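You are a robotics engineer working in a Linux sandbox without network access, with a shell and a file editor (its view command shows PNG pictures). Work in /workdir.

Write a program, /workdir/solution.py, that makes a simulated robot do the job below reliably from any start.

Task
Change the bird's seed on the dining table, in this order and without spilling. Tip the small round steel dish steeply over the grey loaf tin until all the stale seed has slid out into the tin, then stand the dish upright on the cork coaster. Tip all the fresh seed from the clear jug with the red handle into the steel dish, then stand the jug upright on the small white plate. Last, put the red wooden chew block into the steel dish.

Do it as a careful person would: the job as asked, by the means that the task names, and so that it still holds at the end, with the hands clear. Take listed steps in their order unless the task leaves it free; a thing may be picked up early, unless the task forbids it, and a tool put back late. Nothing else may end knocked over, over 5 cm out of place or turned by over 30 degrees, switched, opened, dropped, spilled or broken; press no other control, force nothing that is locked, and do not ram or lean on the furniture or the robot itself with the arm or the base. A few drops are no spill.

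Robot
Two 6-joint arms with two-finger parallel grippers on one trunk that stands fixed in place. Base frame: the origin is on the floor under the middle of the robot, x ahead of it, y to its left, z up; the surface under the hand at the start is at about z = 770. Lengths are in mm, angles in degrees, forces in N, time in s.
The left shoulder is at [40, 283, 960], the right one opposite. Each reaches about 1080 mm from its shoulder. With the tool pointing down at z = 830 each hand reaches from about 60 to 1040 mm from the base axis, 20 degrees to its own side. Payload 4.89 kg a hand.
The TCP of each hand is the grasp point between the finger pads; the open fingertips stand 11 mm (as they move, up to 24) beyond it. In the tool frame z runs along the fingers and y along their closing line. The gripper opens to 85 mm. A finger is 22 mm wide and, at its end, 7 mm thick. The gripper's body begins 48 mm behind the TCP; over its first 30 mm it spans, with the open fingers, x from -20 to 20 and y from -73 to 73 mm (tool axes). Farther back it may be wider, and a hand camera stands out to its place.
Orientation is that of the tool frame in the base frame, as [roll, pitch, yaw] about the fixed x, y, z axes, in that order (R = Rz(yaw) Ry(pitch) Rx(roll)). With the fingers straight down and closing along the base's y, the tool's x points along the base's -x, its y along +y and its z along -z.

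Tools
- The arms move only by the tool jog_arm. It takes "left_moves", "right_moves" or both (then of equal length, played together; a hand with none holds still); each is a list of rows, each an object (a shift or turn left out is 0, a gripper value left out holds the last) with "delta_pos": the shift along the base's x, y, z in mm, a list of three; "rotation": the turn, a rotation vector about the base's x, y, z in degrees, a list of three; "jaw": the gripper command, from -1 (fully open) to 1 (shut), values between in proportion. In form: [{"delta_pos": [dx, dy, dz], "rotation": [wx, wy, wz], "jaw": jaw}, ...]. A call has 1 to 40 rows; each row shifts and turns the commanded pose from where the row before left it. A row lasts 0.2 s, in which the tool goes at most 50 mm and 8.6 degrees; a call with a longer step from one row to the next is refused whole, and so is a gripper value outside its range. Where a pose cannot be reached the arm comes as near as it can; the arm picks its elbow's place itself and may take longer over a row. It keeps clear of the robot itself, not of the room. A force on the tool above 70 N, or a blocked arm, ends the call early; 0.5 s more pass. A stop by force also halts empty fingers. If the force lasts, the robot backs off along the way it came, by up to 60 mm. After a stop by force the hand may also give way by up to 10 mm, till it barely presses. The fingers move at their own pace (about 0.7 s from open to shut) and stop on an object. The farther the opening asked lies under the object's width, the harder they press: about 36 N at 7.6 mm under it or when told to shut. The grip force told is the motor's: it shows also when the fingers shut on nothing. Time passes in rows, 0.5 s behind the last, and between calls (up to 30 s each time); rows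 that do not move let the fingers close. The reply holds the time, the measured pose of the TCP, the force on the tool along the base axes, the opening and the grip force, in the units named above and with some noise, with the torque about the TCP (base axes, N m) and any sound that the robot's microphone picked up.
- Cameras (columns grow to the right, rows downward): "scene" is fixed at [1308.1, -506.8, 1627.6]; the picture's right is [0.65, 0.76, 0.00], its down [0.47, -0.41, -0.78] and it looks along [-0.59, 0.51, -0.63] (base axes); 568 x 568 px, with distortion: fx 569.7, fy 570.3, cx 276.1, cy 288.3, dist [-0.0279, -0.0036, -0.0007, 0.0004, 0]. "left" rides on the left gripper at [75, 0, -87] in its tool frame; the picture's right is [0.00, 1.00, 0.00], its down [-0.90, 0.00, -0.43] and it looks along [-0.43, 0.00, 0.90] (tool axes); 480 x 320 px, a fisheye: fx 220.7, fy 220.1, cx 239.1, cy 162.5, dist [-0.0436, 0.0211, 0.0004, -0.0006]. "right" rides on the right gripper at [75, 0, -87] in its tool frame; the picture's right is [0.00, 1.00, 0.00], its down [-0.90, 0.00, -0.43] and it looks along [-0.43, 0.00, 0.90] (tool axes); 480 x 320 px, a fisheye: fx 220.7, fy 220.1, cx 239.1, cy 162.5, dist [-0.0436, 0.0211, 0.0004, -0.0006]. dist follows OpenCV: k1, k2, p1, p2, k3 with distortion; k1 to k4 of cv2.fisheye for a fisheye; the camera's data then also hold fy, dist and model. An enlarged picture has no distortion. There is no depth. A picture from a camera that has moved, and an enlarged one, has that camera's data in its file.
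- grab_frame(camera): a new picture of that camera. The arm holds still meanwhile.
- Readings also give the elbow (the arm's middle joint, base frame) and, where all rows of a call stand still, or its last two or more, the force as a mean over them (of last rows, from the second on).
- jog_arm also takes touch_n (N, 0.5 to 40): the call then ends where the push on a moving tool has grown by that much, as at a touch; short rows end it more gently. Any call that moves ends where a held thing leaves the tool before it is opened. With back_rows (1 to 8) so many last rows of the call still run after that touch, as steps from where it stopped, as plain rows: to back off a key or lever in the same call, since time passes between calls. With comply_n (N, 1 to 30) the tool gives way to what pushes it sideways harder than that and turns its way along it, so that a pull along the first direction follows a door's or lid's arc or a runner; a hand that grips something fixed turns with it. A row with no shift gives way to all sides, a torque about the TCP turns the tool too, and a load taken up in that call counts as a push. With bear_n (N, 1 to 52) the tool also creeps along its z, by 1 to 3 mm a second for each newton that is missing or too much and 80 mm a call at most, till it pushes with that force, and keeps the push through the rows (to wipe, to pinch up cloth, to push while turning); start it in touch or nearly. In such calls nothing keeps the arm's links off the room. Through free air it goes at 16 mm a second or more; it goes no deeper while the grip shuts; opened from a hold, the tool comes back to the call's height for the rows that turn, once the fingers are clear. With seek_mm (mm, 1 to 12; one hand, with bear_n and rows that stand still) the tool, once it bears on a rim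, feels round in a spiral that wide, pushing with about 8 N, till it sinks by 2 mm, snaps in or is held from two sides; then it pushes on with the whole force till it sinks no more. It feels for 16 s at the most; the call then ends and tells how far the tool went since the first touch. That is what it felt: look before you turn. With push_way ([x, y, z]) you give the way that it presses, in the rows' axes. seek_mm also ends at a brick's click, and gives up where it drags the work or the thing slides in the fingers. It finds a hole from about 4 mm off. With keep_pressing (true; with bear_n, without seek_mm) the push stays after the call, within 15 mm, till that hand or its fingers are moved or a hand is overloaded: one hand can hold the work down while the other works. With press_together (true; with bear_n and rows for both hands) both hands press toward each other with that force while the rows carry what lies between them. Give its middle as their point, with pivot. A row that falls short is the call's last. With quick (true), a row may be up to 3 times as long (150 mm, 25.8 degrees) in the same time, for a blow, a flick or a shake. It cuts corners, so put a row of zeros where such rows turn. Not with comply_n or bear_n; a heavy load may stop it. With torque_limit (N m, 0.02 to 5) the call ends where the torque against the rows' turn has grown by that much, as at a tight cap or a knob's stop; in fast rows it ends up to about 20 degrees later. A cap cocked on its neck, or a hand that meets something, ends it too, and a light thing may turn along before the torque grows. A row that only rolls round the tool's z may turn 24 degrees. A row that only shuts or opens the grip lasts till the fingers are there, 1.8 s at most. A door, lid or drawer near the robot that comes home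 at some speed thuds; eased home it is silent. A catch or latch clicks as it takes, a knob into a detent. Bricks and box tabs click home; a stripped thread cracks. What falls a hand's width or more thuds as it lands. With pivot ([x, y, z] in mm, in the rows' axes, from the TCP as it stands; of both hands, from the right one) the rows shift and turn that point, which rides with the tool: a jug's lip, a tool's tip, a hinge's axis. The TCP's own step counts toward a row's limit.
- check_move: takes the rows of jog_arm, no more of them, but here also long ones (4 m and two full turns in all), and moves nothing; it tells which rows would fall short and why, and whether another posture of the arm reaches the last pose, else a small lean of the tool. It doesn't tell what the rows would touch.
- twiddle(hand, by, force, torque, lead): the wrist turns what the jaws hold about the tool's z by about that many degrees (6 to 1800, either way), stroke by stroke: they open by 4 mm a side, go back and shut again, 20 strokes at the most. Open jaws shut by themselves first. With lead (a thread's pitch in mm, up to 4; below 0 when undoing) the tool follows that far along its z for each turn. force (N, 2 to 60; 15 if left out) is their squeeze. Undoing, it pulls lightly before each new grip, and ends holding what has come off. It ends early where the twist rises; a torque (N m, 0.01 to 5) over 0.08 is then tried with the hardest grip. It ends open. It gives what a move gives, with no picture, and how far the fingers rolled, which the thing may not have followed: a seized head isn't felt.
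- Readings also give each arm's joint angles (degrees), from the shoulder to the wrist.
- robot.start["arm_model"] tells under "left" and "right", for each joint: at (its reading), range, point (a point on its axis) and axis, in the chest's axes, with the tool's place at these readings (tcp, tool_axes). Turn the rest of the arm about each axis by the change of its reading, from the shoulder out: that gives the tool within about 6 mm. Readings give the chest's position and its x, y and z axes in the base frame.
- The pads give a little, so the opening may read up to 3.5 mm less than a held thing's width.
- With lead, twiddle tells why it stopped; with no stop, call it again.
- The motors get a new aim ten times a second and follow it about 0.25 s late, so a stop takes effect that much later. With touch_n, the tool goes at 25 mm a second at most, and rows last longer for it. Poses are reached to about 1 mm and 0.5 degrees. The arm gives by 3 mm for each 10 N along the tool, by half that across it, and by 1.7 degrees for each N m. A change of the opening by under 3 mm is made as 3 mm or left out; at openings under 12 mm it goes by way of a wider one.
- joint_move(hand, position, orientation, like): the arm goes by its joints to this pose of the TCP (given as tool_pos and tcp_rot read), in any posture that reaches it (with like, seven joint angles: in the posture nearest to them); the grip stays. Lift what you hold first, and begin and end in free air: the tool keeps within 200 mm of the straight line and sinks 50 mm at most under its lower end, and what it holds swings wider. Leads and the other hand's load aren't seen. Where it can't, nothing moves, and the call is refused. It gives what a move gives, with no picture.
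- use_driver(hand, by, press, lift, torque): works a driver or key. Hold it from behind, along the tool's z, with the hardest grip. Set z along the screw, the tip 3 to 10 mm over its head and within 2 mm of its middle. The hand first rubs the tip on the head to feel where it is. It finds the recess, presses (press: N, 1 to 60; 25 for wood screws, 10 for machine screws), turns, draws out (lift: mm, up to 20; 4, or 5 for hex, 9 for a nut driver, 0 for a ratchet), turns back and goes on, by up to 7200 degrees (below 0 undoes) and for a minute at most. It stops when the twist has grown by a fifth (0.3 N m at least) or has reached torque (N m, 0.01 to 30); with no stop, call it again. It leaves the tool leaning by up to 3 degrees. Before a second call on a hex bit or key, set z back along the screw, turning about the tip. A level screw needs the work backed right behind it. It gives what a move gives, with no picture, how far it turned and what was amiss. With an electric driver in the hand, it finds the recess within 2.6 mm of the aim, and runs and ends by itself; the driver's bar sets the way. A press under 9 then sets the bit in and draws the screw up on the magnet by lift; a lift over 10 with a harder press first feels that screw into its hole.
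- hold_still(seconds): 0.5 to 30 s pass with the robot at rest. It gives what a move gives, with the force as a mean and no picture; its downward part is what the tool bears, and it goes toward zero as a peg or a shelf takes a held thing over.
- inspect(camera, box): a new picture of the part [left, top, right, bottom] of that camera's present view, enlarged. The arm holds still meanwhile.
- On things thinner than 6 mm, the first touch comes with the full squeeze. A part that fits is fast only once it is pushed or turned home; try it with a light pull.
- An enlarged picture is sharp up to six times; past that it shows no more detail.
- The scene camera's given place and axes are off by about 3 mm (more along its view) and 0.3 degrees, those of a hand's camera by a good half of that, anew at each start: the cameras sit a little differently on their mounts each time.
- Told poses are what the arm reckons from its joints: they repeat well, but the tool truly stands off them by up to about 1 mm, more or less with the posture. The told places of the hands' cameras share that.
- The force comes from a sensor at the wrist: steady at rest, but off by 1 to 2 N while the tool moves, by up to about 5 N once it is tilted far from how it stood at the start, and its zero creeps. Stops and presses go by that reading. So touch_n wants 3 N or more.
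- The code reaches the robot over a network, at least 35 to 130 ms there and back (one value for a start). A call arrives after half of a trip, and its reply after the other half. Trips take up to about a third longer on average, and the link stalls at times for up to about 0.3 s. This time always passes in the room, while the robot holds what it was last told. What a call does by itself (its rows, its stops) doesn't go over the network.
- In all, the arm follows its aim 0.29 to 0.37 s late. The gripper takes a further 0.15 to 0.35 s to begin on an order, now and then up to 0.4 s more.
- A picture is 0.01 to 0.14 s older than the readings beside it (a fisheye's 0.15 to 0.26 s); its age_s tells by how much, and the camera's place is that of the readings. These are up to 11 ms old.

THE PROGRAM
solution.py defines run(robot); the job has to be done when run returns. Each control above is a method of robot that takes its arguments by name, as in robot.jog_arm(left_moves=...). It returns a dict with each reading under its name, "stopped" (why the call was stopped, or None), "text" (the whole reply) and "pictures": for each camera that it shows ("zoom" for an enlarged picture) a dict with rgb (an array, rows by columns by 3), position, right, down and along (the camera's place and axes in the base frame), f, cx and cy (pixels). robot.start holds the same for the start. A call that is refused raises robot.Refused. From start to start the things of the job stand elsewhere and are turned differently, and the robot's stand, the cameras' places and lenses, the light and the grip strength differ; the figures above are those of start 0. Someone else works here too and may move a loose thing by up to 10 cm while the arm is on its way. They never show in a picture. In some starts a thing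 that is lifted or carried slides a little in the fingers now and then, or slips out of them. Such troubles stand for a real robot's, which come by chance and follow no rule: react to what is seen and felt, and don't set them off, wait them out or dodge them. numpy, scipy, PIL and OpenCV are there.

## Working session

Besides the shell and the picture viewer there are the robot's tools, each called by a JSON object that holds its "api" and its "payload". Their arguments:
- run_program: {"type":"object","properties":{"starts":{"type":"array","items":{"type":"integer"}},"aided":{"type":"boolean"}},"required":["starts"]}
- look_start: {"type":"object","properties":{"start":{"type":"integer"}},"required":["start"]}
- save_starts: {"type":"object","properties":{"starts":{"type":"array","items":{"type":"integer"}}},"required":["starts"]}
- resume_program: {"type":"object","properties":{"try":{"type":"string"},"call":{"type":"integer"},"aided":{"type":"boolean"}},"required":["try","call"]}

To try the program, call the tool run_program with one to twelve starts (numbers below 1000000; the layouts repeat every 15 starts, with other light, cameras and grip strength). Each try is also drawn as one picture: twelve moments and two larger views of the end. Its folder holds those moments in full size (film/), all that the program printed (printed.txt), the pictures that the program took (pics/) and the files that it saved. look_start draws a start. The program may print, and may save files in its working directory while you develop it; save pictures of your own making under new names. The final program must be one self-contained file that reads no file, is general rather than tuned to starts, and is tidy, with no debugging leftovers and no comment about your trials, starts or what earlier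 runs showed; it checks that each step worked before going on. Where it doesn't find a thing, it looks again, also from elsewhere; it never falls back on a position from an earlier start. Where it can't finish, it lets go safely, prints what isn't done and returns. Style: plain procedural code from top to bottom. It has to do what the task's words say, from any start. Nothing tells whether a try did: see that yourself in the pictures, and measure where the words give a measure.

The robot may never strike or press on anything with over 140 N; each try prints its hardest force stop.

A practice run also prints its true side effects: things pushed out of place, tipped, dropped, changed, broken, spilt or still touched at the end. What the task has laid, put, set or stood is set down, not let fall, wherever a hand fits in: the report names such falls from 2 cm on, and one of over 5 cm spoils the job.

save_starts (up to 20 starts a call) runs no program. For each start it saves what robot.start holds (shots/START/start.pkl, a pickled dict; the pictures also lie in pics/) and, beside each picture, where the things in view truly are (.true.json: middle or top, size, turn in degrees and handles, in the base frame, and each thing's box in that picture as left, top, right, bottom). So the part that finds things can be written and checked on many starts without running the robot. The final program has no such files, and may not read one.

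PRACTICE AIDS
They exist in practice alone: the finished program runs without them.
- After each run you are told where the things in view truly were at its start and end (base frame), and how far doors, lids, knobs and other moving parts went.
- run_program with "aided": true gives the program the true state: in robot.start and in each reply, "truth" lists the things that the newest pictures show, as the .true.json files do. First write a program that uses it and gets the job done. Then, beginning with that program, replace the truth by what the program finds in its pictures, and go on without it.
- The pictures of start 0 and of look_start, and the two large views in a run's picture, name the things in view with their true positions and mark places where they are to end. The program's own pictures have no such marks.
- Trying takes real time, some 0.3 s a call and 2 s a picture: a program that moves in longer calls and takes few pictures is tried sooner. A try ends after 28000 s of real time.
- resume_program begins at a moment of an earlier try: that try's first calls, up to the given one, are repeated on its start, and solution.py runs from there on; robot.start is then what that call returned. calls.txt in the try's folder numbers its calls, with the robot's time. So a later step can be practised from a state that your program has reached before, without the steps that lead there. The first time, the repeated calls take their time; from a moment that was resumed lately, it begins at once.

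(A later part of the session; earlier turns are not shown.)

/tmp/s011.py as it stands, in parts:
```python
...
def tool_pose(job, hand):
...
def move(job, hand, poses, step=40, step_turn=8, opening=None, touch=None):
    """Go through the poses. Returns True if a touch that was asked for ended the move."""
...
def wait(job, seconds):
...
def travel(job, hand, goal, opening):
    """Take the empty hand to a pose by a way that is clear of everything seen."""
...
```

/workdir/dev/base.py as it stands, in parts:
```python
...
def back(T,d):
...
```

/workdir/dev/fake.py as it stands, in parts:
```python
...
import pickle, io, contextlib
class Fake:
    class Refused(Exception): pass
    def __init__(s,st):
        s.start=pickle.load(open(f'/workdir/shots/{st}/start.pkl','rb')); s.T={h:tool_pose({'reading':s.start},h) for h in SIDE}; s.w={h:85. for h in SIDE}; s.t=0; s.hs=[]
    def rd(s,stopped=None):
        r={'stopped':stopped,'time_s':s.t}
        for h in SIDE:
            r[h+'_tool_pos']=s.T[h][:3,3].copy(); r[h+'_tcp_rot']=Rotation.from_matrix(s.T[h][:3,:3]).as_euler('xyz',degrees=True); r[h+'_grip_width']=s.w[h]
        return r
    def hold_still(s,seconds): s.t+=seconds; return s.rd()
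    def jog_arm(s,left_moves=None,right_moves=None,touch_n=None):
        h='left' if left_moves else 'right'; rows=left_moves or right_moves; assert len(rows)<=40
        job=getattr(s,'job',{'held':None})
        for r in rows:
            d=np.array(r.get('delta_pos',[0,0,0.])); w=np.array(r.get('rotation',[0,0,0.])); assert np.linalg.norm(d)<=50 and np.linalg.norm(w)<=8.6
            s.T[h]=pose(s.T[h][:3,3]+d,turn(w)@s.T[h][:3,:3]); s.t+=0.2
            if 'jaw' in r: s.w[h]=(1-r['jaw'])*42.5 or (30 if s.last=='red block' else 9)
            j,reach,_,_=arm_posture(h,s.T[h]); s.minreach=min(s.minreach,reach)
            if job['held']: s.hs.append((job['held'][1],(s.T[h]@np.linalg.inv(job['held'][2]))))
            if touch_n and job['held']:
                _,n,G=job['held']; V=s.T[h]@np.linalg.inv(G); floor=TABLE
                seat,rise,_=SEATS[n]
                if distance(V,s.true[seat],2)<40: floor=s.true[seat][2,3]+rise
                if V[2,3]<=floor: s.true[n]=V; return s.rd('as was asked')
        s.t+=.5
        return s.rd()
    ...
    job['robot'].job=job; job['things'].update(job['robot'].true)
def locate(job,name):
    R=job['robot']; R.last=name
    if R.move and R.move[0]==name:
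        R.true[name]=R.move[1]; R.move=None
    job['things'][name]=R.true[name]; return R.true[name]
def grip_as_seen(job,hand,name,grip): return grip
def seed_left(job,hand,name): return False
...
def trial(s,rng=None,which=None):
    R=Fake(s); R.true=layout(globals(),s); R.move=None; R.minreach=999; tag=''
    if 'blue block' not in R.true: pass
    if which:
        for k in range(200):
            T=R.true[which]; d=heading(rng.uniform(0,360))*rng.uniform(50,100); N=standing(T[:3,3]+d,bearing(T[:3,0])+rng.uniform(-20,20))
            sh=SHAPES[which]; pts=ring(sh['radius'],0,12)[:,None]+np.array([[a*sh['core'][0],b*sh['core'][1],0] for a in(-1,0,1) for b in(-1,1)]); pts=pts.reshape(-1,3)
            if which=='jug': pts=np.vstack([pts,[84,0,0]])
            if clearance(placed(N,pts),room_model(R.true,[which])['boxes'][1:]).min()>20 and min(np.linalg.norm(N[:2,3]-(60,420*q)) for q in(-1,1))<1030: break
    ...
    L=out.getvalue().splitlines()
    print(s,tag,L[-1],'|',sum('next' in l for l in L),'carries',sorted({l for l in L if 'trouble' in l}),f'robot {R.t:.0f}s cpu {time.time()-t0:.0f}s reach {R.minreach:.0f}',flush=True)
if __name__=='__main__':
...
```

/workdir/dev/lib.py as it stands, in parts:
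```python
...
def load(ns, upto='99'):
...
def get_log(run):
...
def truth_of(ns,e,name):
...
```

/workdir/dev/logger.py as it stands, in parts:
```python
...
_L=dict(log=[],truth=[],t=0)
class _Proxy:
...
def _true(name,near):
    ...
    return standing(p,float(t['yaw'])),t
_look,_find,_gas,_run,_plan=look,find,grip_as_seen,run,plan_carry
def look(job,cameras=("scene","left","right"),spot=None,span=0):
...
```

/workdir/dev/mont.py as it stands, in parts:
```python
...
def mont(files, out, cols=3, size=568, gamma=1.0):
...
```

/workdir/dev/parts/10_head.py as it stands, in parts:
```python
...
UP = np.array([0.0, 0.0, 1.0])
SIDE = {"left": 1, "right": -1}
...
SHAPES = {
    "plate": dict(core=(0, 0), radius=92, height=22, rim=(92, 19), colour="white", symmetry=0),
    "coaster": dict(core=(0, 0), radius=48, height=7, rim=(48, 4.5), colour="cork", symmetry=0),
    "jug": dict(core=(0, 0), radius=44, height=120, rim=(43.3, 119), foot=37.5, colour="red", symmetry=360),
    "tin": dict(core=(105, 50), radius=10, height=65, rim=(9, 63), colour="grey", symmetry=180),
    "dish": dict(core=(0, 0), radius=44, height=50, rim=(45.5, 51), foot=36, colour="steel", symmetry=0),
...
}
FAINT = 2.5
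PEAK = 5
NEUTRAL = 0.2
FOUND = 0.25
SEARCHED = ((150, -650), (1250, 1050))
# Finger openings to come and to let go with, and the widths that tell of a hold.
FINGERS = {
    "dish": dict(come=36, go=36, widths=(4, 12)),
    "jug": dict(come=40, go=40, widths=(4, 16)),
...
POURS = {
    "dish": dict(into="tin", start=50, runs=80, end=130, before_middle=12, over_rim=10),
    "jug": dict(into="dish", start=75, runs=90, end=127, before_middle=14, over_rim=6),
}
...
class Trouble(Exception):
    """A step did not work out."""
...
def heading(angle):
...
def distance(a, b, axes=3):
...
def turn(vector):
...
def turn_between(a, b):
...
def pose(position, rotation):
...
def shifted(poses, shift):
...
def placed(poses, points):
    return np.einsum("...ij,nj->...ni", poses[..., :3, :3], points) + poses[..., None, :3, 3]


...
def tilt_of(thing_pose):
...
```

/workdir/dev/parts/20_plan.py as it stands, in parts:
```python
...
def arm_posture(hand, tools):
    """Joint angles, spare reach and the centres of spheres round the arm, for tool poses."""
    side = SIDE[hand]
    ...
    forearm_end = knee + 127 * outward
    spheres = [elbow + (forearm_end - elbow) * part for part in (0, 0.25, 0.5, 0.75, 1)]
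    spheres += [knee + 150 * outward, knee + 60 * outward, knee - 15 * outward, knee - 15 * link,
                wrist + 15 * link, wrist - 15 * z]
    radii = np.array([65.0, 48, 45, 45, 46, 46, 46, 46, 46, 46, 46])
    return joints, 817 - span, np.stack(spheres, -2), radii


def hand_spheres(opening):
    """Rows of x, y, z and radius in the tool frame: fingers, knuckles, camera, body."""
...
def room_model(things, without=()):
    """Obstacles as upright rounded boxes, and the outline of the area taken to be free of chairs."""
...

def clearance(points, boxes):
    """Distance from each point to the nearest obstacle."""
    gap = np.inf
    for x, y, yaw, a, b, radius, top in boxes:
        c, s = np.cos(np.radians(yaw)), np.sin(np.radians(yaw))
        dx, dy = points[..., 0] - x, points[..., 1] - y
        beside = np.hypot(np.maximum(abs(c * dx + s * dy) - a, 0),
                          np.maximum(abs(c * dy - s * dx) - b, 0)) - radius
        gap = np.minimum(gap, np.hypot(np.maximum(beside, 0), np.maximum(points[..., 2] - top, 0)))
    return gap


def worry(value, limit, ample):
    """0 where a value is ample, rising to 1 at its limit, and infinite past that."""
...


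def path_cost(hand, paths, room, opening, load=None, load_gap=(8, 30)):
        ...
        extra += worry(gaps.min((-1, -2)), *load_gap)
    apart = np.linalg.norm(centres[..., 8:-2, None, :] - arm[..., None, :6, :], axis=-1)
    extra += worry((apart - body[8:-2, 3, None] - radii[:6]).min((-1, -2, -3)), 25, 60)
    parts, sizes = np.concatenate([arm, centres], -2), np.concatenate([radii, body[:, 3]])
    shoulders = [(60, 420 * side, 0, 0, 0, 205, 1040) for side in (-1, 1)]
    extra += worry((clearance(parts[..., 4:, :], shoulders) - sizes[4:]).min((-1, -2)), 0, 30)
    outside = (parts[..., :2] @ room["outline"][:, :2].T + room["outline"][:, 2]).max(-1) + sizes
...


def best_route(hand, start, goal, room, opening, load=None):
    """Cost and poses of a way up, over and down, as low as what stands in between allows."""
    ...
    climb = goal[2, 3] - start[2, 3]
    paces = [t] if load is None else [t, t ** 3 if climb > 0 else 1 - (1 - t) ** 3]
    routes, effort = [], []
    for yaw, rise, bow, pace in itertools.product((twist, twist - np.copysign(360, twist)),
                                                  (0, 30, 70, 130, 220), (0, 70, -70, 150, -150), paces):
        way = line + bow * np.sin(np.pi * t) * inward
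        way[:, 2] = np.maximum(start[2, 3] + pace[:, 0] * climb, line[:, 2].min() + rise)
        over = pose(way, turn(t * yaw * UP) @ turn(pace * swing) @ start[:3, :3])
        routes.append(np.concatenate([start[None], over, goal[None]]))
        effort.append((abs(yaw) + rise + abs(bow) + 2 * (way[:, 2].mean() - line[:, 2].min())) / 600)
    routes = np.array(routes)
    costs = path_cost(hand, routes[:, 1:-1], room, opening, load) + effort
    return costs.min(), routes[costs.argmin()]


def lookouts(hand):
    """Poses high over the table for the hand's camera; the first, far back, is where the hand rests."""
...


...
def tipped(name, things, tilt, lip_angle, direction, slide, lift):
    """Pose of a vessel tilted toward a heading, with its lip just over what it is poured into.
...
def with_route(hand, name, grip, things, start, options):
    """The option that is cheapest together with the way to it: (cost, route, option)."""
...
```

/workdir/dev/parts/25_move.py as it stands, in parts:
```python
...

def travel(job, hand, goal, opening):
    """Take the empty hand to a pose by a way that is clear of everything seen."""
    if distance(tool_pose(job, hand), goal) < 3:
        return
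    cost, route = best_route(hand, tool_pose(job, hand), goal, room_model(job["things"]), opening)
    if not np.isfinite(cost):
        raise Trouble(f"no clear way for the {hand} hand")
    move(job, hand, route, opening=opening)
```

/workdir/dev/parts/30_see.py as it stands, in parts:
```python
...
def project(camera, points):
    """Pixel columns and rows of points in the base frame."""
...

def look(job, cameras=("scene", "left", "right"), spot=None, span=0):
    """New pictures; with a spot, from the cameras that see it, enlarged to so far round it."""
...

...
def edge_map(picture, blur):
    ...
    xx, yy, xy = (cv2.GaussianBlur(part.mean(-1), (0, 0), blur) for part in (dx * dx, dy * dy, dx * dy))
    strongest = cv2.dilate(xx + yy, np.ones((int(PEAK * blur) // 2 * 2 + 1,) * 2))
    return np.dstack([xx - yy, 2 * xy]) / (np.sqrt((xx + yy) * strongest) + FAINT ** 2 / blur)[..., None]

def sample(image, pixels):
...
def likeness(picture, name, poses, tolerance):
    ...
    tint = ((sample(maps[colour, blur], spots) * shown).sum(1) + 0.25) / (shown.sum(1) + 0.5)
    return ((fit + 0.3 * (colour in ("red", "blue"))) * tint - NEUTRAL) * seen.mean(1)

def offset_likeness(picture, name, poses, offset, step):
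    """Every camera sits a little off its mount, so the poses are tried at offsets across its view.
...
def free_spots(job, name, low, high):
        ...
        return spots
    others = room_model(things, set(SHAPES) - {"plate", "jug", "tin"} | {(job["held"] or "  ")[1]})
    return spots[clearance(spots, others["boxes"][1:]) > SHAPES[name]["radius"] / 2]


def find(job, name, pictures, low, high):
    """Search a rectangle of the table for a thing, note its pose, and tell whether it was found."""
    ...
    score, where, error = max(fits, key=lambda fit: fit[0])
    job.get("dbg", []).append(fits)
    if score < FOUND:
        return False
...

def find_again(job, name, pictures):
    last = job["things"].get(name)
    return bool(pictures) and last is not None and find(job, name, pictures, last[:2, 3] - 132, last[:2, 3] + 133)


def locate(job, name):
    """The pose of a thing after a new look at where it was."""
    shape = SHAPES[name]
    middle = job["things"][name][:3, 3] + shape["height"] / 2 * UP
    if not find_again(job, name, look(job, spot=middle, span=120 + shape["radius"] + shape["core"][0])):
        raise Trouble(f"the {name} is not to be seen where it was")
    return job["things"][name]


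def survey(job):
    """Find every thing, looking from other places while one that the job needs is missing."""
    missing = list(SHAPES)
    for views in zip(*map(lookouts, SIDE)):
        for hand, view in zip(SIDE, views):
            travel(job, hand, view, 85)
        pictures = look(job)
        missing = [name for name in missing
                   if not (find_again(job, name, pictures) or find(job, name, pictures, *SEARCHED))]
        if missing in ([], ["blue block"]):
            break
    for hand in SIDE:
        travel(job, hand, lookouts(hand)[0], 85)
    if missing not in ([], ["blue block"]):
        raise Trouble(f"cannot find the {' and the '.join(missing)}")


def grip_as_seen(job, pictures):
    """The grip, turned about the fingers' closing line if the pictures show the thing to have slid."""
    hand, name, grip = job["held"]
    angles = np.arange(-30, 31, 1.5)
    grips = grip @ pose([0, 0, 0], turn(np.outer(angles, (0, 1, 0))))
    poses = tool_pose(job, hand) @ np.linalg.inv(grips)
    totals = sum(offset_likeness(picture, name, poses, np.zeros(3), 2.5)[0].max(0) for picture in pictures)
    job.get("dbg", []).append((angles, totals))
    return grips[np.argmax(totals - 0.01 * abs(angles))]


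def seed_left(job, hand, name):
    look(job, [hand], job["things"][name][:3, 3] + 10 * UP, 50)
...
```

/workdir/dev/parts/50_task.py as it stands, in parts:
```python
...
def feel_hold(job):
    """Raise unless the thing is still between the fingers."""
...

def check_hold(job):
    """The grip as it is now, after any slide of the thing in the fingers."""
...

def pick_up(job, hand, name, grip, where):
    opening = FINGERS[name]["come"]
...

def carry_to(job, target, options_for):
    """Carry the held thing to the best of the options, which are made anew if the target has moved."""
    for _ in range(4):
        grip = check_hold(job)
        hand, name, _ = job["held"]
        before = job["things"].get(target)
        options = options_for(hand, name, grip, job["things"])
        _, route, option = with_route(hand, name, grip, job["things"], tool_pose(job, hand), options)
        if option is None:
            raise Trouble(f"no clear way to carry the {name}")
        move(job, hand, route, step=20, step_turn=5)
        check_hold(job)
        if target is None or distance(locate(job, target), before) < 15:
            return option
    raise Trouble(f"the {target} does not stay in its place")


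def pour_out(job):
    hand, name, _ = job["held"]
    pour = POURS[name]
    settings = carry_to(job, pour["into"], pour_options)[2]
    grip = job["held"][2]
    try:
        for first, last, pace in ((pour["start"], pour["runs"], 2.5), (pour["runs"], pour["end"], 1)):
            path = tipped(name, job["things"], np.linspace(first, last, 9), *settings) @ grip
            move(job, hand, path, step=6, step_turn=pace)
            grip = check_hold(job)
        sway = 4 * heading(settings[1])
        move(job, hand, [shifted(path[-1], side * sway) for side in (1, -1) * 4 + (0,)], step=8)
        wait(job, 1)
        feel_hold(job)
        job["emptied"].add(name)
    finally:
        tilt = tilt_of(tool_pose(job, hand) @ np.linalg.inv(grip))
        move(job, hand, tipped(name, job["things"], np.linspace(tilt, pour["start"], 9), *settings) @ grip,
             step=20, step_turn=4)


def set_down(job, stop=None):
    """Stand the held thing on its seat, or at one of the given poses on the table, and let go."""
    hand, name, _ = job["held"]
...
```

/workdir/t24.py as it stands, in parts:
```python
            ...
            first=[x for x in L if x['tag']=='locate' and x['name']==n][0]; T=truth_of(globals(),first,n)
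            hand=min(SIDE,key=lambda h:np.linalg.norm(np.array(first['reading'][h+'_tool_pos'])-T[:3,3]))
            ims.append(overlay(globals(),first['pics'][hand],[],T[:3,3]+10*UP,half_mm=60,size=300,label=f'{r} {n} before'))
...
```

```bash
cd /workdir && export OMP_NUM_THREADS=1 OPENBLAS_NUM_THREADS=1 && mv t22.py t24.py t25.py t26.py dev/ && python3 - <<'E'
p='dev/parts/10_head.py'; s=open(p).read()
s=s.replace('''FAINT = 2.5
PEAK = 5
NEUTRAL = 0.2
FOUND = 0.25
SEARCHED = ((150, -650), (1250, 1050))
''','''SEARCHED = ((150, -650), (1250, 1050))
# The evidence, summed over the pictures, that it takes to call a thing found.
FOUND = 0.25
''')
open(p,'w').write(s)

p='dev/parts/30_see.py'; s=open(p).read()
s=s.replace("int(PEAK * blur)","int(5 * blur)").replace("FAINT ** 2 / blur","6.25 / blur").replace("tint - NEUTRAL)","tint - 0.2)")
s=s.replace('''def look(job, cameras=("scene", "left", "right"), spot=None, span=0):''','''def look(job, spot=None, span=0, cameras=("scene", "left", "right")):''')
s=s.replace('''    others = room_model(things, set(SHAPES) - {"plate", "jug", "tin"} | {(job["held"] or "  ")[1]})
    return spots[clearance(spots, others["boxes"][1:]) > SHAPES[name]["radius"] / 2]
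''','''    held = [job["held"][1]] if job["held"] else []
    others = room_model(things, ["dish", "coaster", "red block", "blue block", *held])
    return spots[clearance(spots, others["boxes"][1:]) > SHAPES[name]["radius"] / 2]
''')
s=s.replace('''    job.get("dbg", []).append(fits)
''','')
a=s.index('def find_again('); 
s=s[:a]+'''def find_again(job, name, pictures):
    """Like find, within the distance that someone may have moved the thing."""
    if not pictures or name not in job["things"]:
        return False
    last = job["things"][name][:2, 3]
    return find(job, name, pictures, last - 132, last + 133)


def look_at(job, name, where):
    shape = SHAPES[name]
    return look(job, where[:3, 3] + shape["height"] / 2 * UP, 120 + shape["radius"] + shape["core"][0])


def locate(job, name, pictures=None):
    """The pose of a thing after a new look at where it was."""
    if not find_again(job, name, pictures or look_at(job, name, job["things"][name])):
        raise Trouble(f"the {name} is not to be seen where it was")
    return job["things"][name]


def survey(job):
    """Find every thing, looking from other places while one that the job needs is missing."""
    missing = list(SHAPES)
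    for views in zip(*map(lookouts, SIDE)):
        for hand, view in zip(SIDE, views):
            travel(job, hand, view, 85)
        pictures = look(job)
        for name in missing.copy():
            found = find_again(job, name, pictures)
            if not found and name in job["things"]:
                found = find_again(job, name, look_at(job, name, job["things"][name]))
            if found or find(job, name, pictures, *SEARCHED):
                missing.remove(name)
        needed = [name for name in missing if name != "blue block"]
        if not needed:
            break
    for hand in SIDE:
        travel(job, hand, lookouts(hand)[0], 85)
    if needed:
        raise Trouble(f"cannot find the {' and the '.join(needed)}")


def grip_as_seen(job, pictures):
    """The grip, turned about the fingers' closing line if the pictures show the thing to have slid."""
    hand, name, grip = job["held"]
    angles = np.arange(-30, 31, 1.5)
    grips = grip @ pose([0, 0, 0], turn(np.outer(angles, (0, 1, 0))))
    poses = tool_pose(job, hand) @ np.linalg.inv(grips)
    totals = sum(offset_likeness(picture, name, poses, np.zeros(3), 2.5)[0].max(0) for picture in pictures)
    return grips[np.argmax(totals - 0.2 * (angles != 0) - 0.003 * abs(angles))]


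def seed_left(job, hand, name):
    """Whether the hand's camera shows the floor of a vessel speckled with yellowish grains."""
    picture, = look(job, cameras=[hand])
    x, y = np.mgrid[-32:33, -32:33]
    floor = placed(job["things"][name], np.column_stack([x.ravel(), y.ravel(), np.full(x.size, 6)]))
    patch = sample(picture["rgb"], project(picture, floor.reshape(*x.shape, 3)))
    _, green, blue = cv2.split(cv2.GaussianBlur(np.log(patch + 10.0), (0, 0), 2))
    xx, yy, xy = (cv2.Sobel(green, -1, *order) for order in ((2, 0), (0, 2), (1, 1)))
    grains = (xx * yy - xy * xy > 0.03 ** 2) & (green - blue > 0.17) & (np.hypot(x, y) < 22)
    return grains.sum() > 70
'''
open(p,'w').write(s)

p='dev/parts/50_task.py'; s=open(p).read()
a=s.index('def check_hold('); b=s.index('def pick_up(')
s=s[:a]+'''def check_carry(job, target=None):
    """Note any slide of the held thing, and tell whether its target has stayed in its place."""
    feel_hold(job)
    hand, name, grip = job["held"]
    before = job["things"][target] if target else tool_pose(job, hand) @ np.linalg.inv(grip)
    pictures = look_at(job, target or name, before)
    if name in POURS:
        job["held"] = (hand, name, grip_as_seen(job, pictures))
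    return not target or distance(locate(job, target, pictures), before) < 15


'''+s[b:]
a=s.index('def carry_to('); b=s.index('def set_down(')
s=s[:a]+'''def carry_to(job, target, options_for):
    """Carry the held thing to the best of the options, made anew if it slides or the target is moved."""
    check_carry(job)
    for _ in range(4):
        hand, name, grip = job["held"]
        options = options_for(hand, name, grip, job["things"])
        _, route, option = with_route(hand, name, grip, job["things"], tool_pose(job, hand), options)
        if option is None:
            raise Trouble(f"no clear way to carry the {name}")
        move(job, hand, route, step=20, step_turn=5)
        if check_carry(job, target) and np.linalg.norm(turn_between(grip, job["held"][2])) < 8:
            return option
    raise Trouble(f"the {name} keeps sliding, or its target keeps moving")


def pour_out(job):
    """Tip the held vessel slowly over its target, shake out the last of the seed, and tip it back."""
    hand, name, _ = job["held"]
    pour = POURS[name]
    settings = carry_to(job, pour["into"], pour_options)[2]

    def tipping(first, last):
        return tipped(name, things, np.linspace(first, last, 9), *settings) @ grip

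    things, grip = dict(job["things"]), job["held"][2]
    try:
        move(job, hand, tipping(pour["start"], pour["runs"]), step=6, step_turn=2.5)
        if not check_carry(job, pour["into"]):
            raise Trouble(f"the {pour['into']} has been moved")
        grip = job["held"][2]
        move(job, hand, tipping(pour["runs"], pour["end"]), step=6, step_turn=1)
        steepest, sway = tool_pose(job, hand), 4 * heading(settings[1])
        wait(job, 0.5)
        move(job, hand, [shifted(steepest, side * sway) for side in (1, -1) * 4 + (0,)], step=8)
        wait(job, 1)
        feel_hold(job)
        job["emptied"].add(name)
    finally:
        tilt = tilt_of(tool_pose(job, hand) @ np.linalg.inv(grip))
        move(job, hand, tipping(tilt, pour["start"]), step=20, step_turn=4)


'''+s[b:]
open(p,'w').write(s)
E
cat > dev/t26.py <<'E'
import sys; sys.path.insert(0,'dev')
from lib import *
src=open('dev/parts/30_see.py').read().replace('return grains.sum() > 70','return grains.sum(),np.percentile((green-blue)[(xx * yy - xy * xy > 0.03 ** 2)& (np.hypot(x, y) < 22)].tolist() or [0],[10,50,90]).round(2)')
load(globals(),'25'); exec(src)
for r in sys.argv[1].split(','):
    L=get_log(r)
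    for i,e in enumerate(L):
        if e['tag'] in('locate','seed_left') and e['name'] in POURS and not e['held']:
            n=e['name']; T=truth_of(globals(),e,n)
            if T is None: continue
            hand=min(SIDE,key=lambda h:np.linalg.norm(np.array(e['reading'][h+'_tool_pos'])-T[:3,3]))
            job=dict(reading=e['reading'],things={n:T}); tool=tool_pose(job,hand)
            if hand not in e['pics'] or -tool[2,2]<0.85: continue
            look=lambda *a,**k:[e['pics'][hand]]
            print(r,i,n,e['caller'],*seed_left(job,hand,n),end='; ')
E
python3 dev/t26.py 44,47,51
```

```text
44 1 dish still_there 107 [0.05 0.13 0.21]; 44 12 dish set_down 0 [0. 0. 0.]; 44 13 dish set_down 0 [0. 0. 0.]; 44 15 jug still_there 592 [0.2  0.3  0.37]; 44 16 jug still_there 586 [0.18 0.29 0.39]; 44 17 jug still_there 552 [0.16 0.27 0.37]; 44 20 jug set_down 519 [0.16 0.27 0.36]; 44 22 jug still_there 139 [0.03 0.2  0.31]; 44 33 jug set_down 0 [0.01 0.03 0.05]; 44 34 jug set_down 0 [0.01 0.03 0.05]; 47 2 dish still_there 458 [0.14 0.25 0.33]; 47 13 dish set_down 0 [0.14 0.14 0.15]; 47 14 dish set_down 0 [0. 0. 0.]; 47 16 jug still_there 546 [0.26 0.34 0.4 ]; 47 17 jug still_there 584 [0.21 0.32 0.4 ]; 47 18 jug still_there 584 [0.19 0.32 0.4 ]; 47 21 jug set_down 541 [0.25 0.35 0.4 ]; 47 23 jug still_there 145 [0.04 0.17 0.3 ]; 47 34 jug set_down 0 [0.04 0.05 0.06]; 47 35 jug set_down 0 [0.04 0.05 0.09]; 51 1 dish still_there 258 [0.08 0.18 0.27]; 51 5 dish still_there 153 [0.07 0.16 0.27]; 51 16 dish set_down 0 [0. 0. 0.]; 51 17 dish set_down 0 [0. 0. 0.]; 51 19 jug still_there 117 [0.04 0.17 0.27]; 51 30 jug set_down 0 [0.06 0.06 0.08]; 51 31 jug set_down 0 [0.05 0.06 0.06]; 
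```

```bash
cd /workdir && export OMP_NUM_THREADS=1 OPENBLAS_NUM_THREADS=1 && sed -i 's/return grains.sum() > 70/return grains.sum() > 50/' dev/parts/30_see.py && python3 - <<'E'
p='dev/logger.py'; s=open(p).read()
a=s.index('_look,_find,')
s=s[:a]+'''_look,_find,_gas,_run,_plan,_refine,_seed=look,find,grip_as_seen,run,plan_carry,refine,seed_left
def look(job,spot=None,span=0,cameras=("scene","left","right")):
    import sys
    _L['truth']=[]; _L['job']=job
    pics=_look(job,spot,span,cameras); f=sys._getframe(1); name=f.f_locals.get('name')
    if f.f_code.co_name=='look_at': f=f.f_back
    _L['log'].append(dict(tag=f.f_code.co_name,name=name,caller=f.f_back.f_code.co_name,
        pics={('scene' if np.linalg.norm(p['position']-job['robot'].start['pictures']['scene']['position'])<20 else min(SIDE,key=lambda h:np.linalg.norm(tool_pose(job,h)[:3,3]-p['position']))):{k:v for k,v in p.items() if k not in('maps','clear')} for p in pics},
        truth=_L['truth'],things=dict(job['things']),errors=dict(job['errors']),held=job['held'],reading={k:v for k,v in job['reading'].items() if k not in('pictures','text','truth')}))
    return pics
def refine(*a):
    r=_refine(*a); _L['fits'].append(r); return r
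def find(job,name,pictures,low,high):
    _L['fits']=fits=[]; ok=_find(job,name,pictures,low,high); sc,W,_=max(fits,key=lambda f:f[0])
    T,t=_true(name,W); e=_L['log'][-1]; alt=max([f[0] for f in fits if distance(f[1],W)>25],default=0)
    kept=job['things'].get(name,W); err=distance(kept,T,2) if T is not None else -1
    sym=SHAPES[name]['symmetry']; dy=(turn_between(T,kept)[2]+sym/2)%sym-sym/2 if sym and T is not None else 0
    if not ok or err>6.5 or sc<0.45 or alt>0.75*sc or abs(dy)>7:
        print(f"   {len(_L['log'])-1} t{job['reading']['time_s']:.0f} {e['tag']} {name} sc {sc:.2f} alt {alt:.2f} err {err:.1f} (new {distance(W,T,2) if T is not None else -1:.1f}) yaw {dy:.0f} s {job['errors'].get(name,0):.1f}"+(f" TILT {t['tilt']}" if t and t['tilt']>4 else ''))
    return ok
def grip_as_seen(job,pictures):
    hand,name,grip=job['held']; new=_gas(job,pictures); V=tool_pose(job,hand)@np.linalg.inv(new); T,t=_true(name,V)
    c=placed(V,np.array([[21 if name=='jug' else 0,0,SHAPES[name]['height']/2]]))[0]; ch=np.linalg.norm(turn_between(grip,new))
    if ch>0.1 or (t and (np.linalg.norm(np.array(t['centre'])-c)>8 or abs(t['tilt']-tilt_of(V))>5)):
        print(f"   {len(_L['log'])-1} t{job['reading']['time_s']:.0f} held {name} change {ch:.1f} w {job['reading'][hand+'_grip_width']}", *(('off',np.round(np.array(t['centre'])-c),'tilt',t['tilt'],round(tilt_of(V))) if t else ()))
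    return new
def seed_left(job,hand,name):
    r=_seed(job,hand,name)
    if r: print('   SEED LEFT',name)
    return r
def plan_carry(name,things,pour):
    t0=_time.process_time(); r=_plan(name,things,pour)
    print(f"   t{_L['job']['reading']['time_s']:.0f} plan {r[0]} grip {np.round(r[1][:3,3])} lean {np.degrees(np.arccos(-r[1][2,2])):.0f} pour {r[3]} stop {None if r[4] is None else np.round(r[4][:2,3])} cpu {_time.process_time()-t0:.0f}")
    return r
def run(robot):
    try: _run(_Proxy(robot))
    finally: pickle.dump(_L['log'],open('log.pkl','wb'))
'''
open(p,'w').write(s)
p='dev/fake.py'; s=open(p).read()
s=s.replace("def locate(job,name):","def look_at(*a): return None\ndef locate(job,name,pictures=None):").replace("def grip_as_seen(job,hand,name,grip): return grip","def grip_as_seen(job,pictures): return job['held'][2]")
s=s.replace("s.minreach=min(s.minreach,reach)","s.minreach=min(s.minreach,reach); s.mindip=min(getattr(s,'mindip',0),j[0])").replace("reach {R.minreach:.0f}","reach {R.minreach:.0f} dip {R.mindip:.0f}")
open(p,'w').write(s)
E
(timeout 570 python3 dev/fake.py "for s in range(0,15,2): trial(s)" > /tmp/f0.txt 2>&1 &) ; timeout 560 python3 dev/fake.py "
import cProfile,pstats
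cProfile.run('trial(1)','/tmp/prof'); pstats.Stats('/tmp/prof').sort_stats('cumtime').print_stats(22)
for s in range(3,15,2): trial(s)" 2>&1 | cut -c1-150; cat /tmp/f0.txt
```

```text
1  done | 4 carries [] robot 199s cpu 112s reach 7 dip -44
Mon Dec 28 12:04:40 2026    /tmp/prof

         21871917 function calls (21871909 primitive calls) in 112.416 seconds

   Ordered by: cumulative time
   List reduced from 293 to 22 due to restriction <22>

   ncalls  tottime  percall  cumtime  percall filename:lineno(function)
        1    0.000    0.000  112.416  112.416 {built-in method builtins.exec}
        1    0.000    0.000  112.416  112.416 <string>:1(<module>)
        1    0.000    0.000  112.416  112.416 /workdir/dev/fake.py:45(trial)
        1    0.003    0.003  112.411  112.411 /workdir/dev/parts/50_task.py:166(run)
        4    0.008    0.002  111.096   27.774 /workdir/dev/parts/20_plan.py:300(plan_carry)
       74    0.046    0.001  107.249    1.449 /workdir/dev/parts/20_plan.py:261(best_pick)
     4724    9.065    0.002  105.409    0.022 /workdir/dev/parts/20_plan.py:123(best_route)
      953    0.059    0.000  101.177    0.106 /workdir/dev/parts/20_plan.py:232(with_route)
     6552    6.178    0.001   86.080    0.013 /workdir/dev/parts/20_plan.py:92(path_cost)
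    22727   42.204    0.002   43.120    0.002 /workdir/dev/parts/20_plan.py:74(clearance)
    14536    0.910    0.000   20.335    0.001 /workdir/dev/parts/10_head.py:105(placed)
    14718   19.405    0.001   19.405    0.001 {built-in method numpy._core._multiarray_umath.c_einsum}
  1524538   11.109    0.000   11.109    0.000 {method 'reduce' of 'numpy.ufunc' objects}
     7347    2.509    0.000    6.522    0.001 /workdir/dev/parts/20_plan.py:4(arm_posture)
   887385    5.363    0.000    6.097    0.000 /workdir/dev/parts/10_head.py:80(turn)
    45178    0.031    0.000    5.196    0.000 {method 'max' of 'numpy.ndarray' objects}
     1634    0.020    0.000    2.967    0.002 /workdir/dev/parts/20_plan.py:212(access_cost)
   448251    1.255    0.000    2.726    0.000 /workdir/dev/parts/10_head.py:90(pose)
       18    0.002    0.000    2.600    0.144 /workdir/dev/parts/20_plan.py:249(grip_plans)


3  not done: put the red block into the dish | 2 carries ['trouble: no clear way for the right hand'] robot 132s cpu 70s reach 28 dip -39
5  done | 3 carries [] robot 173s cpu 78s reach 21 dip -37
7  not done: put the red block into the dish | 2 carries ['trouble: no clear way for the right hand'] robot 131s cpu 63s reach 8 dip -39
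9  done | 3 carries [] robot 165s cpu 14s reach 39 dip -42
11  done | 3 carries [] robot 163s cpu 121s reach 15 dip -44
13  not done: put the red block into the dish | 2 carries ['trouble: no clear way for the left hand'] robot 132s cpu 80s reach 45 dip -39
0  not done: put the red block into the dish | 3 carries ['trouble: no clear way for the left hand'] robot 164s cpu 123s reach 55 dip -39
2  done | 4 carries [] robot 193s cpu 31s reach 117 dip -39
4  done | 3 carries [] robot 166s cpu 14s reach 53 dip -43
6  not done: put the red block into the dish | 2 carries ['trouble: no clear way for the left hand'] robot 129s cpu 11s reach 34 dip -42
8  done | 3 carries [] robot 168s cpu 83s reach 10 dip -41
10  not done: put the red block into the dish | 2 carries ['trouble: no clear way for the right hand'] robot 134s cpu 103s reach 14 dip -39
12  done | 3 carries [] robot 170s cpu 94s reach 51 dip -43
```

```bash
cd /workdir && export OMP_NUM_THREADS=1 OPENBLAS_NUM_THREADS=1 && python3 - <<'E'
p='dev/parts/10_head.py'; s=open(p).read()
s=s.replace('''    return np.einsum("...ij,nj->...ni", poses[..., :3, :3], points) + poses[..., None, :3, 3]''','''    return points @ np.swapaxes(poses[..., :3, :3], -1, -2) + poses[..., None, :3, 3]''')
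open(p,'w').write(s)
p='dev/parts/20_plan.py'; s=open(p).read()
a=s.index('def clearance('); b=s.index('def worry(')
s=s[:a]+'''def clearance(points, boxes):
    """Distance from each point to the nearest obstacle."""
    px, py, pz = np.moveaxis(points, -1, 0).astype(np.float32, order="C")
    squared = np.inf
    for x, y, yaw, a, b, radius, top in np.float32(boxes):
        c, s, dx, dy = np.cos(np.radians(yaw)), np.sin(np.radians(yaw)), px - x, py - y
        along, across = np.maximum(abs(c * dx + s * dy) - a, 0), np.maximum(abs(c * dy - s * dx) - b, 0)
        beside = np.maximum(np.sqrt(along ** 2 + across ** 2) - radius, 0)
        squared = np.minimum(squared, beside ** 2 + np.maximum(pz - top, 0) ** 2)
    return np.sqrt(squared)


'''+s[b:]
a=s.index('    paces = [t] if'); b=s.index('def lookouts(')
s=s[:a]+'''    paces = [t] if load is None else [t, t ** 3 if climb > 0 else 1 - (1 - t) ** 3]
    routes, effort = [], []
    for yaw, pace in itertools.product((twist, twist - np.copysign(360, twist)), paces):
        rotations = turn(t * yaw * UP) @ turn(pace * swing) @ start[:3, :3]
        for rise, bow in itertools.product((0, 30, 70, 130, 220), (0, 70, -70, 150, -150)):
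            way = line + bow * np.sin(np.pi * t) * inward
            way[:, 2] = np.maximum(start[2, 3] + pace[:, 0] * climb, line[:, 2].min() + rise)
            routes.append(pose(way, rotations))
            effort.append((abs(yaw) + rise + abs(bow) + 2 * (way[:, 2].mean() - line[:, 2].min())) / 600)
    costs = path_cost(hand, np.array(routes), room, opening, load) + effort
    return costs.min(), np.concatenate([start[None], routes[costs.argmin()], goal[None]])


'''+s[b:]
open(p,'w').write(s)
E
cat > dev/t27.py <<'E'
import sys; sys.argv=['x','0']; __name__='x'
exec(open('dev/fake.py').read())
np.set_printoptions(precision=0,suppress=True,linewidth=220)
_t=travel
def travel(job,hand,goal,opening):
    try: _t(job,hand,goal,opening)
    except Trouble:
        pickle.dump((hand,tool_pose(job,hand),goal,job['things']),open('/tmp/stuck.pkl','wb')); raise SystemExit
try: trial(6)
except SystemExit: pass
hand,S,G,things=pickle.load(open('/tmp/stuck.pkl','rb'))
print(S[:3,3],arm_posture(hand,S)[0])
_p=path_cost
def path_cost(hand,paths,*a):
    c=_p(hand,paths,*a); j=arm_posture(hand,paths)[0]
    for k in range(0,10): print(k,c[k],j[k].min(0),j[k].max(0))
    return c
best_route(hand,S,G,room_model(things),85)
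E
python3 dev/t27.py
```

```text
[327. -30. 985.] [ 15. 138. 208. 118.  18.]
0 inf [ -74.   97.   19.   41. -139.] [ 15. 151. 208. 118.  18.]
1 inf [ -82.   97.    8.   42. -165.] [ 15. 155. 208. 118.  18.]
2 inf [ -55.   97.   36.   45. -134.] [ 15. 145. 208. 118.  18.]
3 inf [ -82.   97.    6.   59. -176.] [ 15. 159. 208. 123. 175.]
4 inf [ -46.   97.   36.   46. -134.] [ 15. 138. 208. 118.  18.]
5 inf [ -74.   97.   19.   41. -139.] [ 10. 151. 202. 118.  18.]
6 inf [ -82.   97.    8.   42. -165.] [ 10. 155. 202. 118.  18.]
7 inf [ -55.   97.   36.   45. -134.] [ 10. 145. 202. 118.  18.]
8 inf [ -82.   97.    6.   59. -176.] [ 10. 159. 202. 123. 175.]
9 inf [ -46.   97.   36.   46. -134.] [ 10. 138. 201. 118.  18.]
```

```bash
cd /workdir && export OMP_NUM_THREADS=1 OPENBLAS_NUM_THREADS=1 && python3 - <<'E'
p='dev/parts/20_plan.py'; s=open(p).read()
s=s.replace("(0, 70, -70, 150, -150)):","(0, 70, -70, 150, -150, -260)):")
s=s.replace("costs = path_cost(hand, np.array(routes), room, opening, load) + effort","costs = path_cost(hand, np.array(routes)[:, 1:], room, opening, load) + effort")
open(p,'w').write(s)
p='dev/parts/25_move.py'; s=open(p).read()
a=s.index('def travel(')
s=s[:a]+'''def travel(job, hand, goal, opening):
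    """Take the empty hand to a pose by a way that is clear of everything seen."""
    start, room = tool_pose(job, hand), room_model(job["things"])
    if distance(start, goal) < 3:
        return
    for detour in [[]] + [[view] for view in lookouts(hand)[1:]]:
        legs = [best_route(hand, a, b, room, opening) for a, b in zip([start, *detour], [*detour, goal])]
        if all(np.isfinite(cost) for cost, _ in legs):
            move(job, hand, np.concatenate([route for _, route in legs]), opening=opening)
            return
    raise Trouble(f"no clear way for the {hand} hand")
'''
open(p,'w').write(s)
p='dev/fake.py'; s=open(p).read()
s=s.replace("class Fake:",'''def all_spheres(h,T):
    j,reach,arm,radii=arm_posture(h,T); base=np.array([60,420*SIDE[h],960.]); out=(arm[5]-arm[6])/90; up=arm[0]-137*out; body=hand_spheres(85)
    return np.vstack([up,(up+base-137*out)/2,arm,placed(T,body[:,:3])]),np.concatenate([[62,55],radii,body[:,3]])
class Fake:''')
s=s.replace("            if job['held']: s.hs","            (A,a),(B,b)=(all_spheres(q,s.T[q]) for q in SIDE); s.gap=min(getattr(s,'gap',999),(np.linalg.norm(A[:,None]-B,axis=-1)-a[:,None]-b).min())\n            if job['held']: s.hs")
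s=s.replace("dip {R.mindip:.0f}","dip {R.mindip:.0f} gap {R.gap:.0f}")
open(p,'w').write(s)
E
(timeout 570 python3 dev/fake.py "for s in range(0,15,2): trial(s)" > /tmp/f0.txt 2>&1 &) ; timeout 560 python3 dev/fake.py "
for s in range(1,15,2): trial(s)" 2>&1 | cut -c1-150; sleep 20; cat /tmp/f0.txt
```

```text
1  done | 4 carries [] robot 201s cpu 54s reach 7 dip -39 gap 140
3  done | 3 carries [] robot 167s cpu 38s reach 28 dip -44 gap 42
5  done | 3 carries [] robot 165s cpu 42s reach 21 dip -37 gap 173
7  done | 3 carries [] robot 169s cpu 32s reach 8 dip -43 gap 66
9  done | 3 carries [] robot 166s cpu 7s reach 39 dip -39 gap 114
11  done | 3 carries [] robot 167s cpu 54s reach 11 dip -40 gap 93
13  done | 3 carries [] robot 170s cpu 36s reach 7 dip -42 gap 70
0  done | 4 carries [] robot 194s cpu 63s reach 55 dip -43 gap 24
2  done | 4 carries [] robot 195s cpu 16s reach 84 dip -39 gap 168
4  done | 3 carries [] robot 165s cpu 7s reach 53 dip -39 gap 112
6  done | 3 carries [] robot 166s cpu 7s reach 34 dip -41 gap 93
8  done | 3 carries [] robot 168s cpu 42s reach 10 dip -39 gap 143
10  done | 3 carries [] robot 167s cpu 50s reach 17 dip -44 gap 54
12  done | 3 carries [] robot 166s cpu 43s reach 17 dip -40 gap 104
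14  done | 4 carries [] robot 196s cpu 44s reach 32 dip -39 gap 169
```

```bash
cd /workdir && export OMP_NUM_THREADS=1 OPENBLAS_NUM_THREADS=1 && python3 - <<'E'
p='dev/parts/20_plan.py'; s=open(p).read()
s=s.replace('''    spheres = [elbow + (forearm_end - elbow) * part for part in (0, 0.25, 0.5, 0.75, 1)]
''','''    spheres = [base + (elbow - base) * part - 137 * outward for part in (0.6, 1)]
    spheres += [elbow + (forearm_end - elbow) * part for part in (0, 0.25, 0.5, 0.75, 1)]
''').replace("np.array([65.0, 48, 45,","np.array([55.0, 62, 65, 48, 45,")
s=s.replace('''    apart = np.linalg.norm(centres[..., 8:-2, None, :] - arm[..., None, :6, :], axis=-1)
    extra += worry((apart - body[8:-2, 3, None] - radii[:6]).min((-1, -2, -3)), 25, 60)
    parts, sizes = np.concatenate([arm, centres], -2), np.concatenate([radii, body[:, 3]])
''','''    extra += worry(least_gap(centres[..., 8:-2, :], body[8:-2, 3], arm[..., 2:8, :], radii[2:8]), 25, 60)
    parts, sizes = np.concatenate([arm, centres], -2), np.concatenate([radii, body[:, 3]])
    resting = arm_posture(hand, lookouts(hand)[0])[2][:3] * (1, -1, 1)
    extra += worry(least_gap(parts, sizes, resting, radii[:3]), 20, 70)
''').replace("clearance(parts[..., 4:, :], shoulders) - sizes[4:]","clearance(parts[..., 6:, :], shoulders) - sizes[6:]")
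s=s.replace('''def worry(''','''def least_gap(centres, radii, others, other_radii):
    """The narrowest gap between two sets of spheres along each path."""
    squared = sum((centres[..., :, None, i] - others[..., None, :, i]) ** 2 for i in range(3))
    return (np.sqrt(squared.min(-3)) - radii[:, None] - other_radii).min((-1, -2))


def worry(''')
open(p,'w').write(s)
p='dev/fake.py'; s=open(p).read()
s=s.replace("np.vstack([up,(up+base-137*out)/2,arm,placed(T,body[:,:3])]),np.concatenate([[62,55],radii,body[:,3]])","np.vstack([arm,placed(T,body[:,:3])]),np.concatenate([radii,body[:,3]])")
open(p,'w').write(s)
E
(timeout 570 python3 dev/fake.py "for s in range(0,15,2): trial(s)" > /tmp/f0.txt 2>&1 &) ; timeout 560 python3 dev/fake.py "
for s in range(1,15,2): trial(s)" 2>&1 | cut -c1-150; sleep 30; cat /tmp/f0.txt
```

```text
1  done | 4 carries [] robot 201s cpu 56s reach 7 dip -39 gap 140
3  done | 3 carries [] robot 167s cpu 39s reach 28 dip -44 gap 66
5  done | 3 carries [] robot 165s cpu 41s reach 21 dip -37 gap 173
7  done | 3 carries [] robot 169s cpu 43s reach 8 dip -43 gap 52
9  done | 3 carries [] robot 166s cpu 8s reach 39 dip -39 gap 114
11  done | 3 carries [] robot 167s cpu 62s reach 11 dip -40 gap 93
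13  done | 3 carries [] robot 170s cpu 40s reach 7 dip -42 gap 70
0  done | 4 carries [] robot 194s cpu 65s reach 55 dip -43 gap 24
2  done | 4 carries [] robot 195s cpu 16s reach 84 dip -39 gap 169
4  done | 3 carries [] robot 165s cpu 8s reach 53 dip -39 gap 104
6  done | 3 carries [] robot 166s cpu 8s reach 34 dip -41 gap 93
8  done | 3 carries [] robot 168s cpu 44s reach 10 dip -39 gap 143
10  done | 4 carries [] robot 198s cpu 52s reach 17 dip -42 gap 71
12  done | 3 carries [] robot 166s cpu 48s reach 17 dip -40 gap 104
14  done | 4 carries [] robot 196s cpu 48s reach 32 dip -39 gap 169
```

```bash
cd /workdir && cat dev/parts/*.py dev/logger.py > solution.py && python3 -m pyflakes solution.py 2>/dev/null | head; python3 -c "import ast;ast.parse(open('solution.py').read())"
```

```text
(no output)
```

{"api": "run_program", "payload": {"starts": [48,58], "aided": true}}

```text
start 48: the program ran to its end; ended at 297 s after 195 calls; force stops 0; side effects: none; picture: runs/014_start48/film.png
truly, at the start (base frame, mm): bird seed cup middle [709.0, 137.0, 795.0], turned -1.0 degrees; loaf tin middle [995.0, 347.0, 802.0], turned -119.0 degrees; cork coaster middle [900.0, -134.0, 773.0], turned 15.0 degrees; measuring jug middle [682.0, -53.0, 830.0], turned -126.0 degrees; side plate middle [389.0, -86.0, 781.0], turned 65.0 degrees; wooden chew block middle [536.0, -173.0, 785.0], turned -29.0 degrees; wooden chew block middle [757.0, 262.0, 785.0], turned -135.0 degrees
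truly, at the end (base frame, mm): bird seed cup middle [898.0, -138.0, 802.0], turned -47.0 degrees; loaf tin middle [995.0, 347.0, 802.0], turned -119.0 degrees; cork coaster middle [900.0, -134.0, 773.0], turned 15.0 degrees; measuring jug middle [387.0, -66.0, 835.0], turned 97.0 degrees; side plate middle [389.0, -86.0, 781.0], turned 64.0 degrees; wooden chew block middle [909.0, -136.0, 803.0], turned -124.0 degrees
   0 t7 survey tin sc 1.18 alt 0.47 err 6.9 (new 6.9) yaw -0 s 5.0
   0 t7 survey blue block sc 1.15 alt 0.07 err 485.6 (new 485.6) yaw -15 s 5.1
next: tip the dish out into the tin
   t7 plan left grip [40. -4. 50.] lean 53 pour True stop None cpu 34
   4 t59 held dish change 3.0 w 8.4 off [-1.  1. -1.] tilt 2 3
   11 t137 survey blue block sc 1.26 alt 0.01 err 485.9 (new 485.9) yaw -15 s 4.6
next: tip the jug out into the dish
   t137 plan right grip [ 76.   0. 100.] lean 60 pour True stop None cpu 13
   22 t245 survey jug sc 0.43 alt -0.06 err 0.6 (new 3.6) yaw 0 s 2.7
   22 t245 survey blue block sc 1.34 alt 0.09 err 484.9 (new 484.9) yaw -15 s 4.1
next: put the red block into the dish
   t245 plan right grip [ 0.  0. 29.] lean 20 pour False stop None cpu 1
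   29 t296 survey jug sc 0.42 alt -0.06 err 0.6 (new 6.5) yaw 0 s 2.7
   29 t296 survey red block sc 0.35 alt -0.27 err 1.7 (new 2.0) yaw -2 s 2.3 TILT 22
   29 t296 survey blue block sc 1.26 alt 0.05 err 425.4 (new 425.4) yaw -10 s 4.3 TILT 22
done

start 58: the program ran to its end; ended at 299 s after 195 calls; force stops 0; side effects: none; picture: runs/014_start58/film.png
truly, at the start (base frame, mm): bird seed cup middle [639.0, 198.0, 795.0], turned 45.0 degrees; loaf tin middle [962.0, 238.0, 802.0], turned -131.0 degrees; cork coaster middle [873.0, -73.0, 773.0], turned -106.0 degrees; measuring jug middle [684.0, 21.0, 830.0], turned -168.0 degrees; side plate middle [402.0, -96.0, 781.0], turned -52.0 degrees; wooden chew block middle [539.0, -37.0, 785.0], turned -44.0 degrees
truly, at the end (base frame, mm): bird seed cup middle [870.0, -78.0, 802.0], turned -14.0 degrees; loaf tin middle [962.0, 238.0, 802.0], turned -131.0 degrees; cork coaster middle [873.0, -74.0, 773.0], turned -106.0 degrees; measuring jug middle [388.0, -89.0, 835.0], turned 158.0 degrees; side plate middle [402.0, -96.0, 781.0], turned -52.0 degrees; wooden chew block middle [869.0, -86.0, 805.0], turned 16.0 degrees
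   0 t7 survey coaster sc 1.48 alt 0.04 err 7.6 (new 7.6) yaw 0 s 3.9
   0 t7 survey tin sc 1.07 alt 0.00 err 6.8 (new 6.8) yaw -0 s 4.1
   0 t7 survey blue block sc 0.71 alt 0.09 err 315.6 (new 315.6) yaw -2 s 4.9
next: tip the dish out into the tin
   t7 plan left grip [40. -4. 50.] lean 53 pour True stop None cpu 38
   8 t118 held dish change 4.5 w 8.3 off [ 2. -2. -3.] tilt 5 5
   11 t143 survey coaster sc 0.39 alt -0.23 err 4.2 (new 8.0) yaw 0 s 2.4
   11 t143 survey blue block sc 1.15 alt 0.02 err 316.3 (new 316.3) yaw 1 s 4.3
next: tip the jug out into the dish
   t143 plan left grip [ 76.   0. 100.] lean 60 pour True stop None cpu 1
   19 t216 held jug change 4.5 w 11.7 off [ 6. -1.  1.] tilt 4 4
   22 t241 survey blue block sc 1.20 alt 0.05 err 315.9 (new 315.5) yaw 1 s 4.2
next: put the red block into the dish
   t241 plan left grip [ 0.  0. 29.] lean 35 pour False stop None cpu 1
   29 t298 survey blue block sc 1.24 alt 0.05 err 345.0 (new 344.9) yaw 31 s 4.2 TILT 12
done
```

```bash
cd /workdir && ls runs/014_start48/film && python3 - <<'E'
import sys; sys.path.insert(0,'dev')
from mont import mont
import cv2
a=[cv2.imread(f'runs/014_start{s}/film.png') for s in (48,58)]
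print(a[0].shape)
mont(a,'pics/m.png',2,900)
E
```

```text
00_0s.png
01_41s.png
02_52s.png
03_73s.png
04_100s.png
05_125s.png
06_137s.png
07_172s.png
08_211s.png
09_245s.png
10_273s.png
11_297s.png
(1000, 1280, 3)
```

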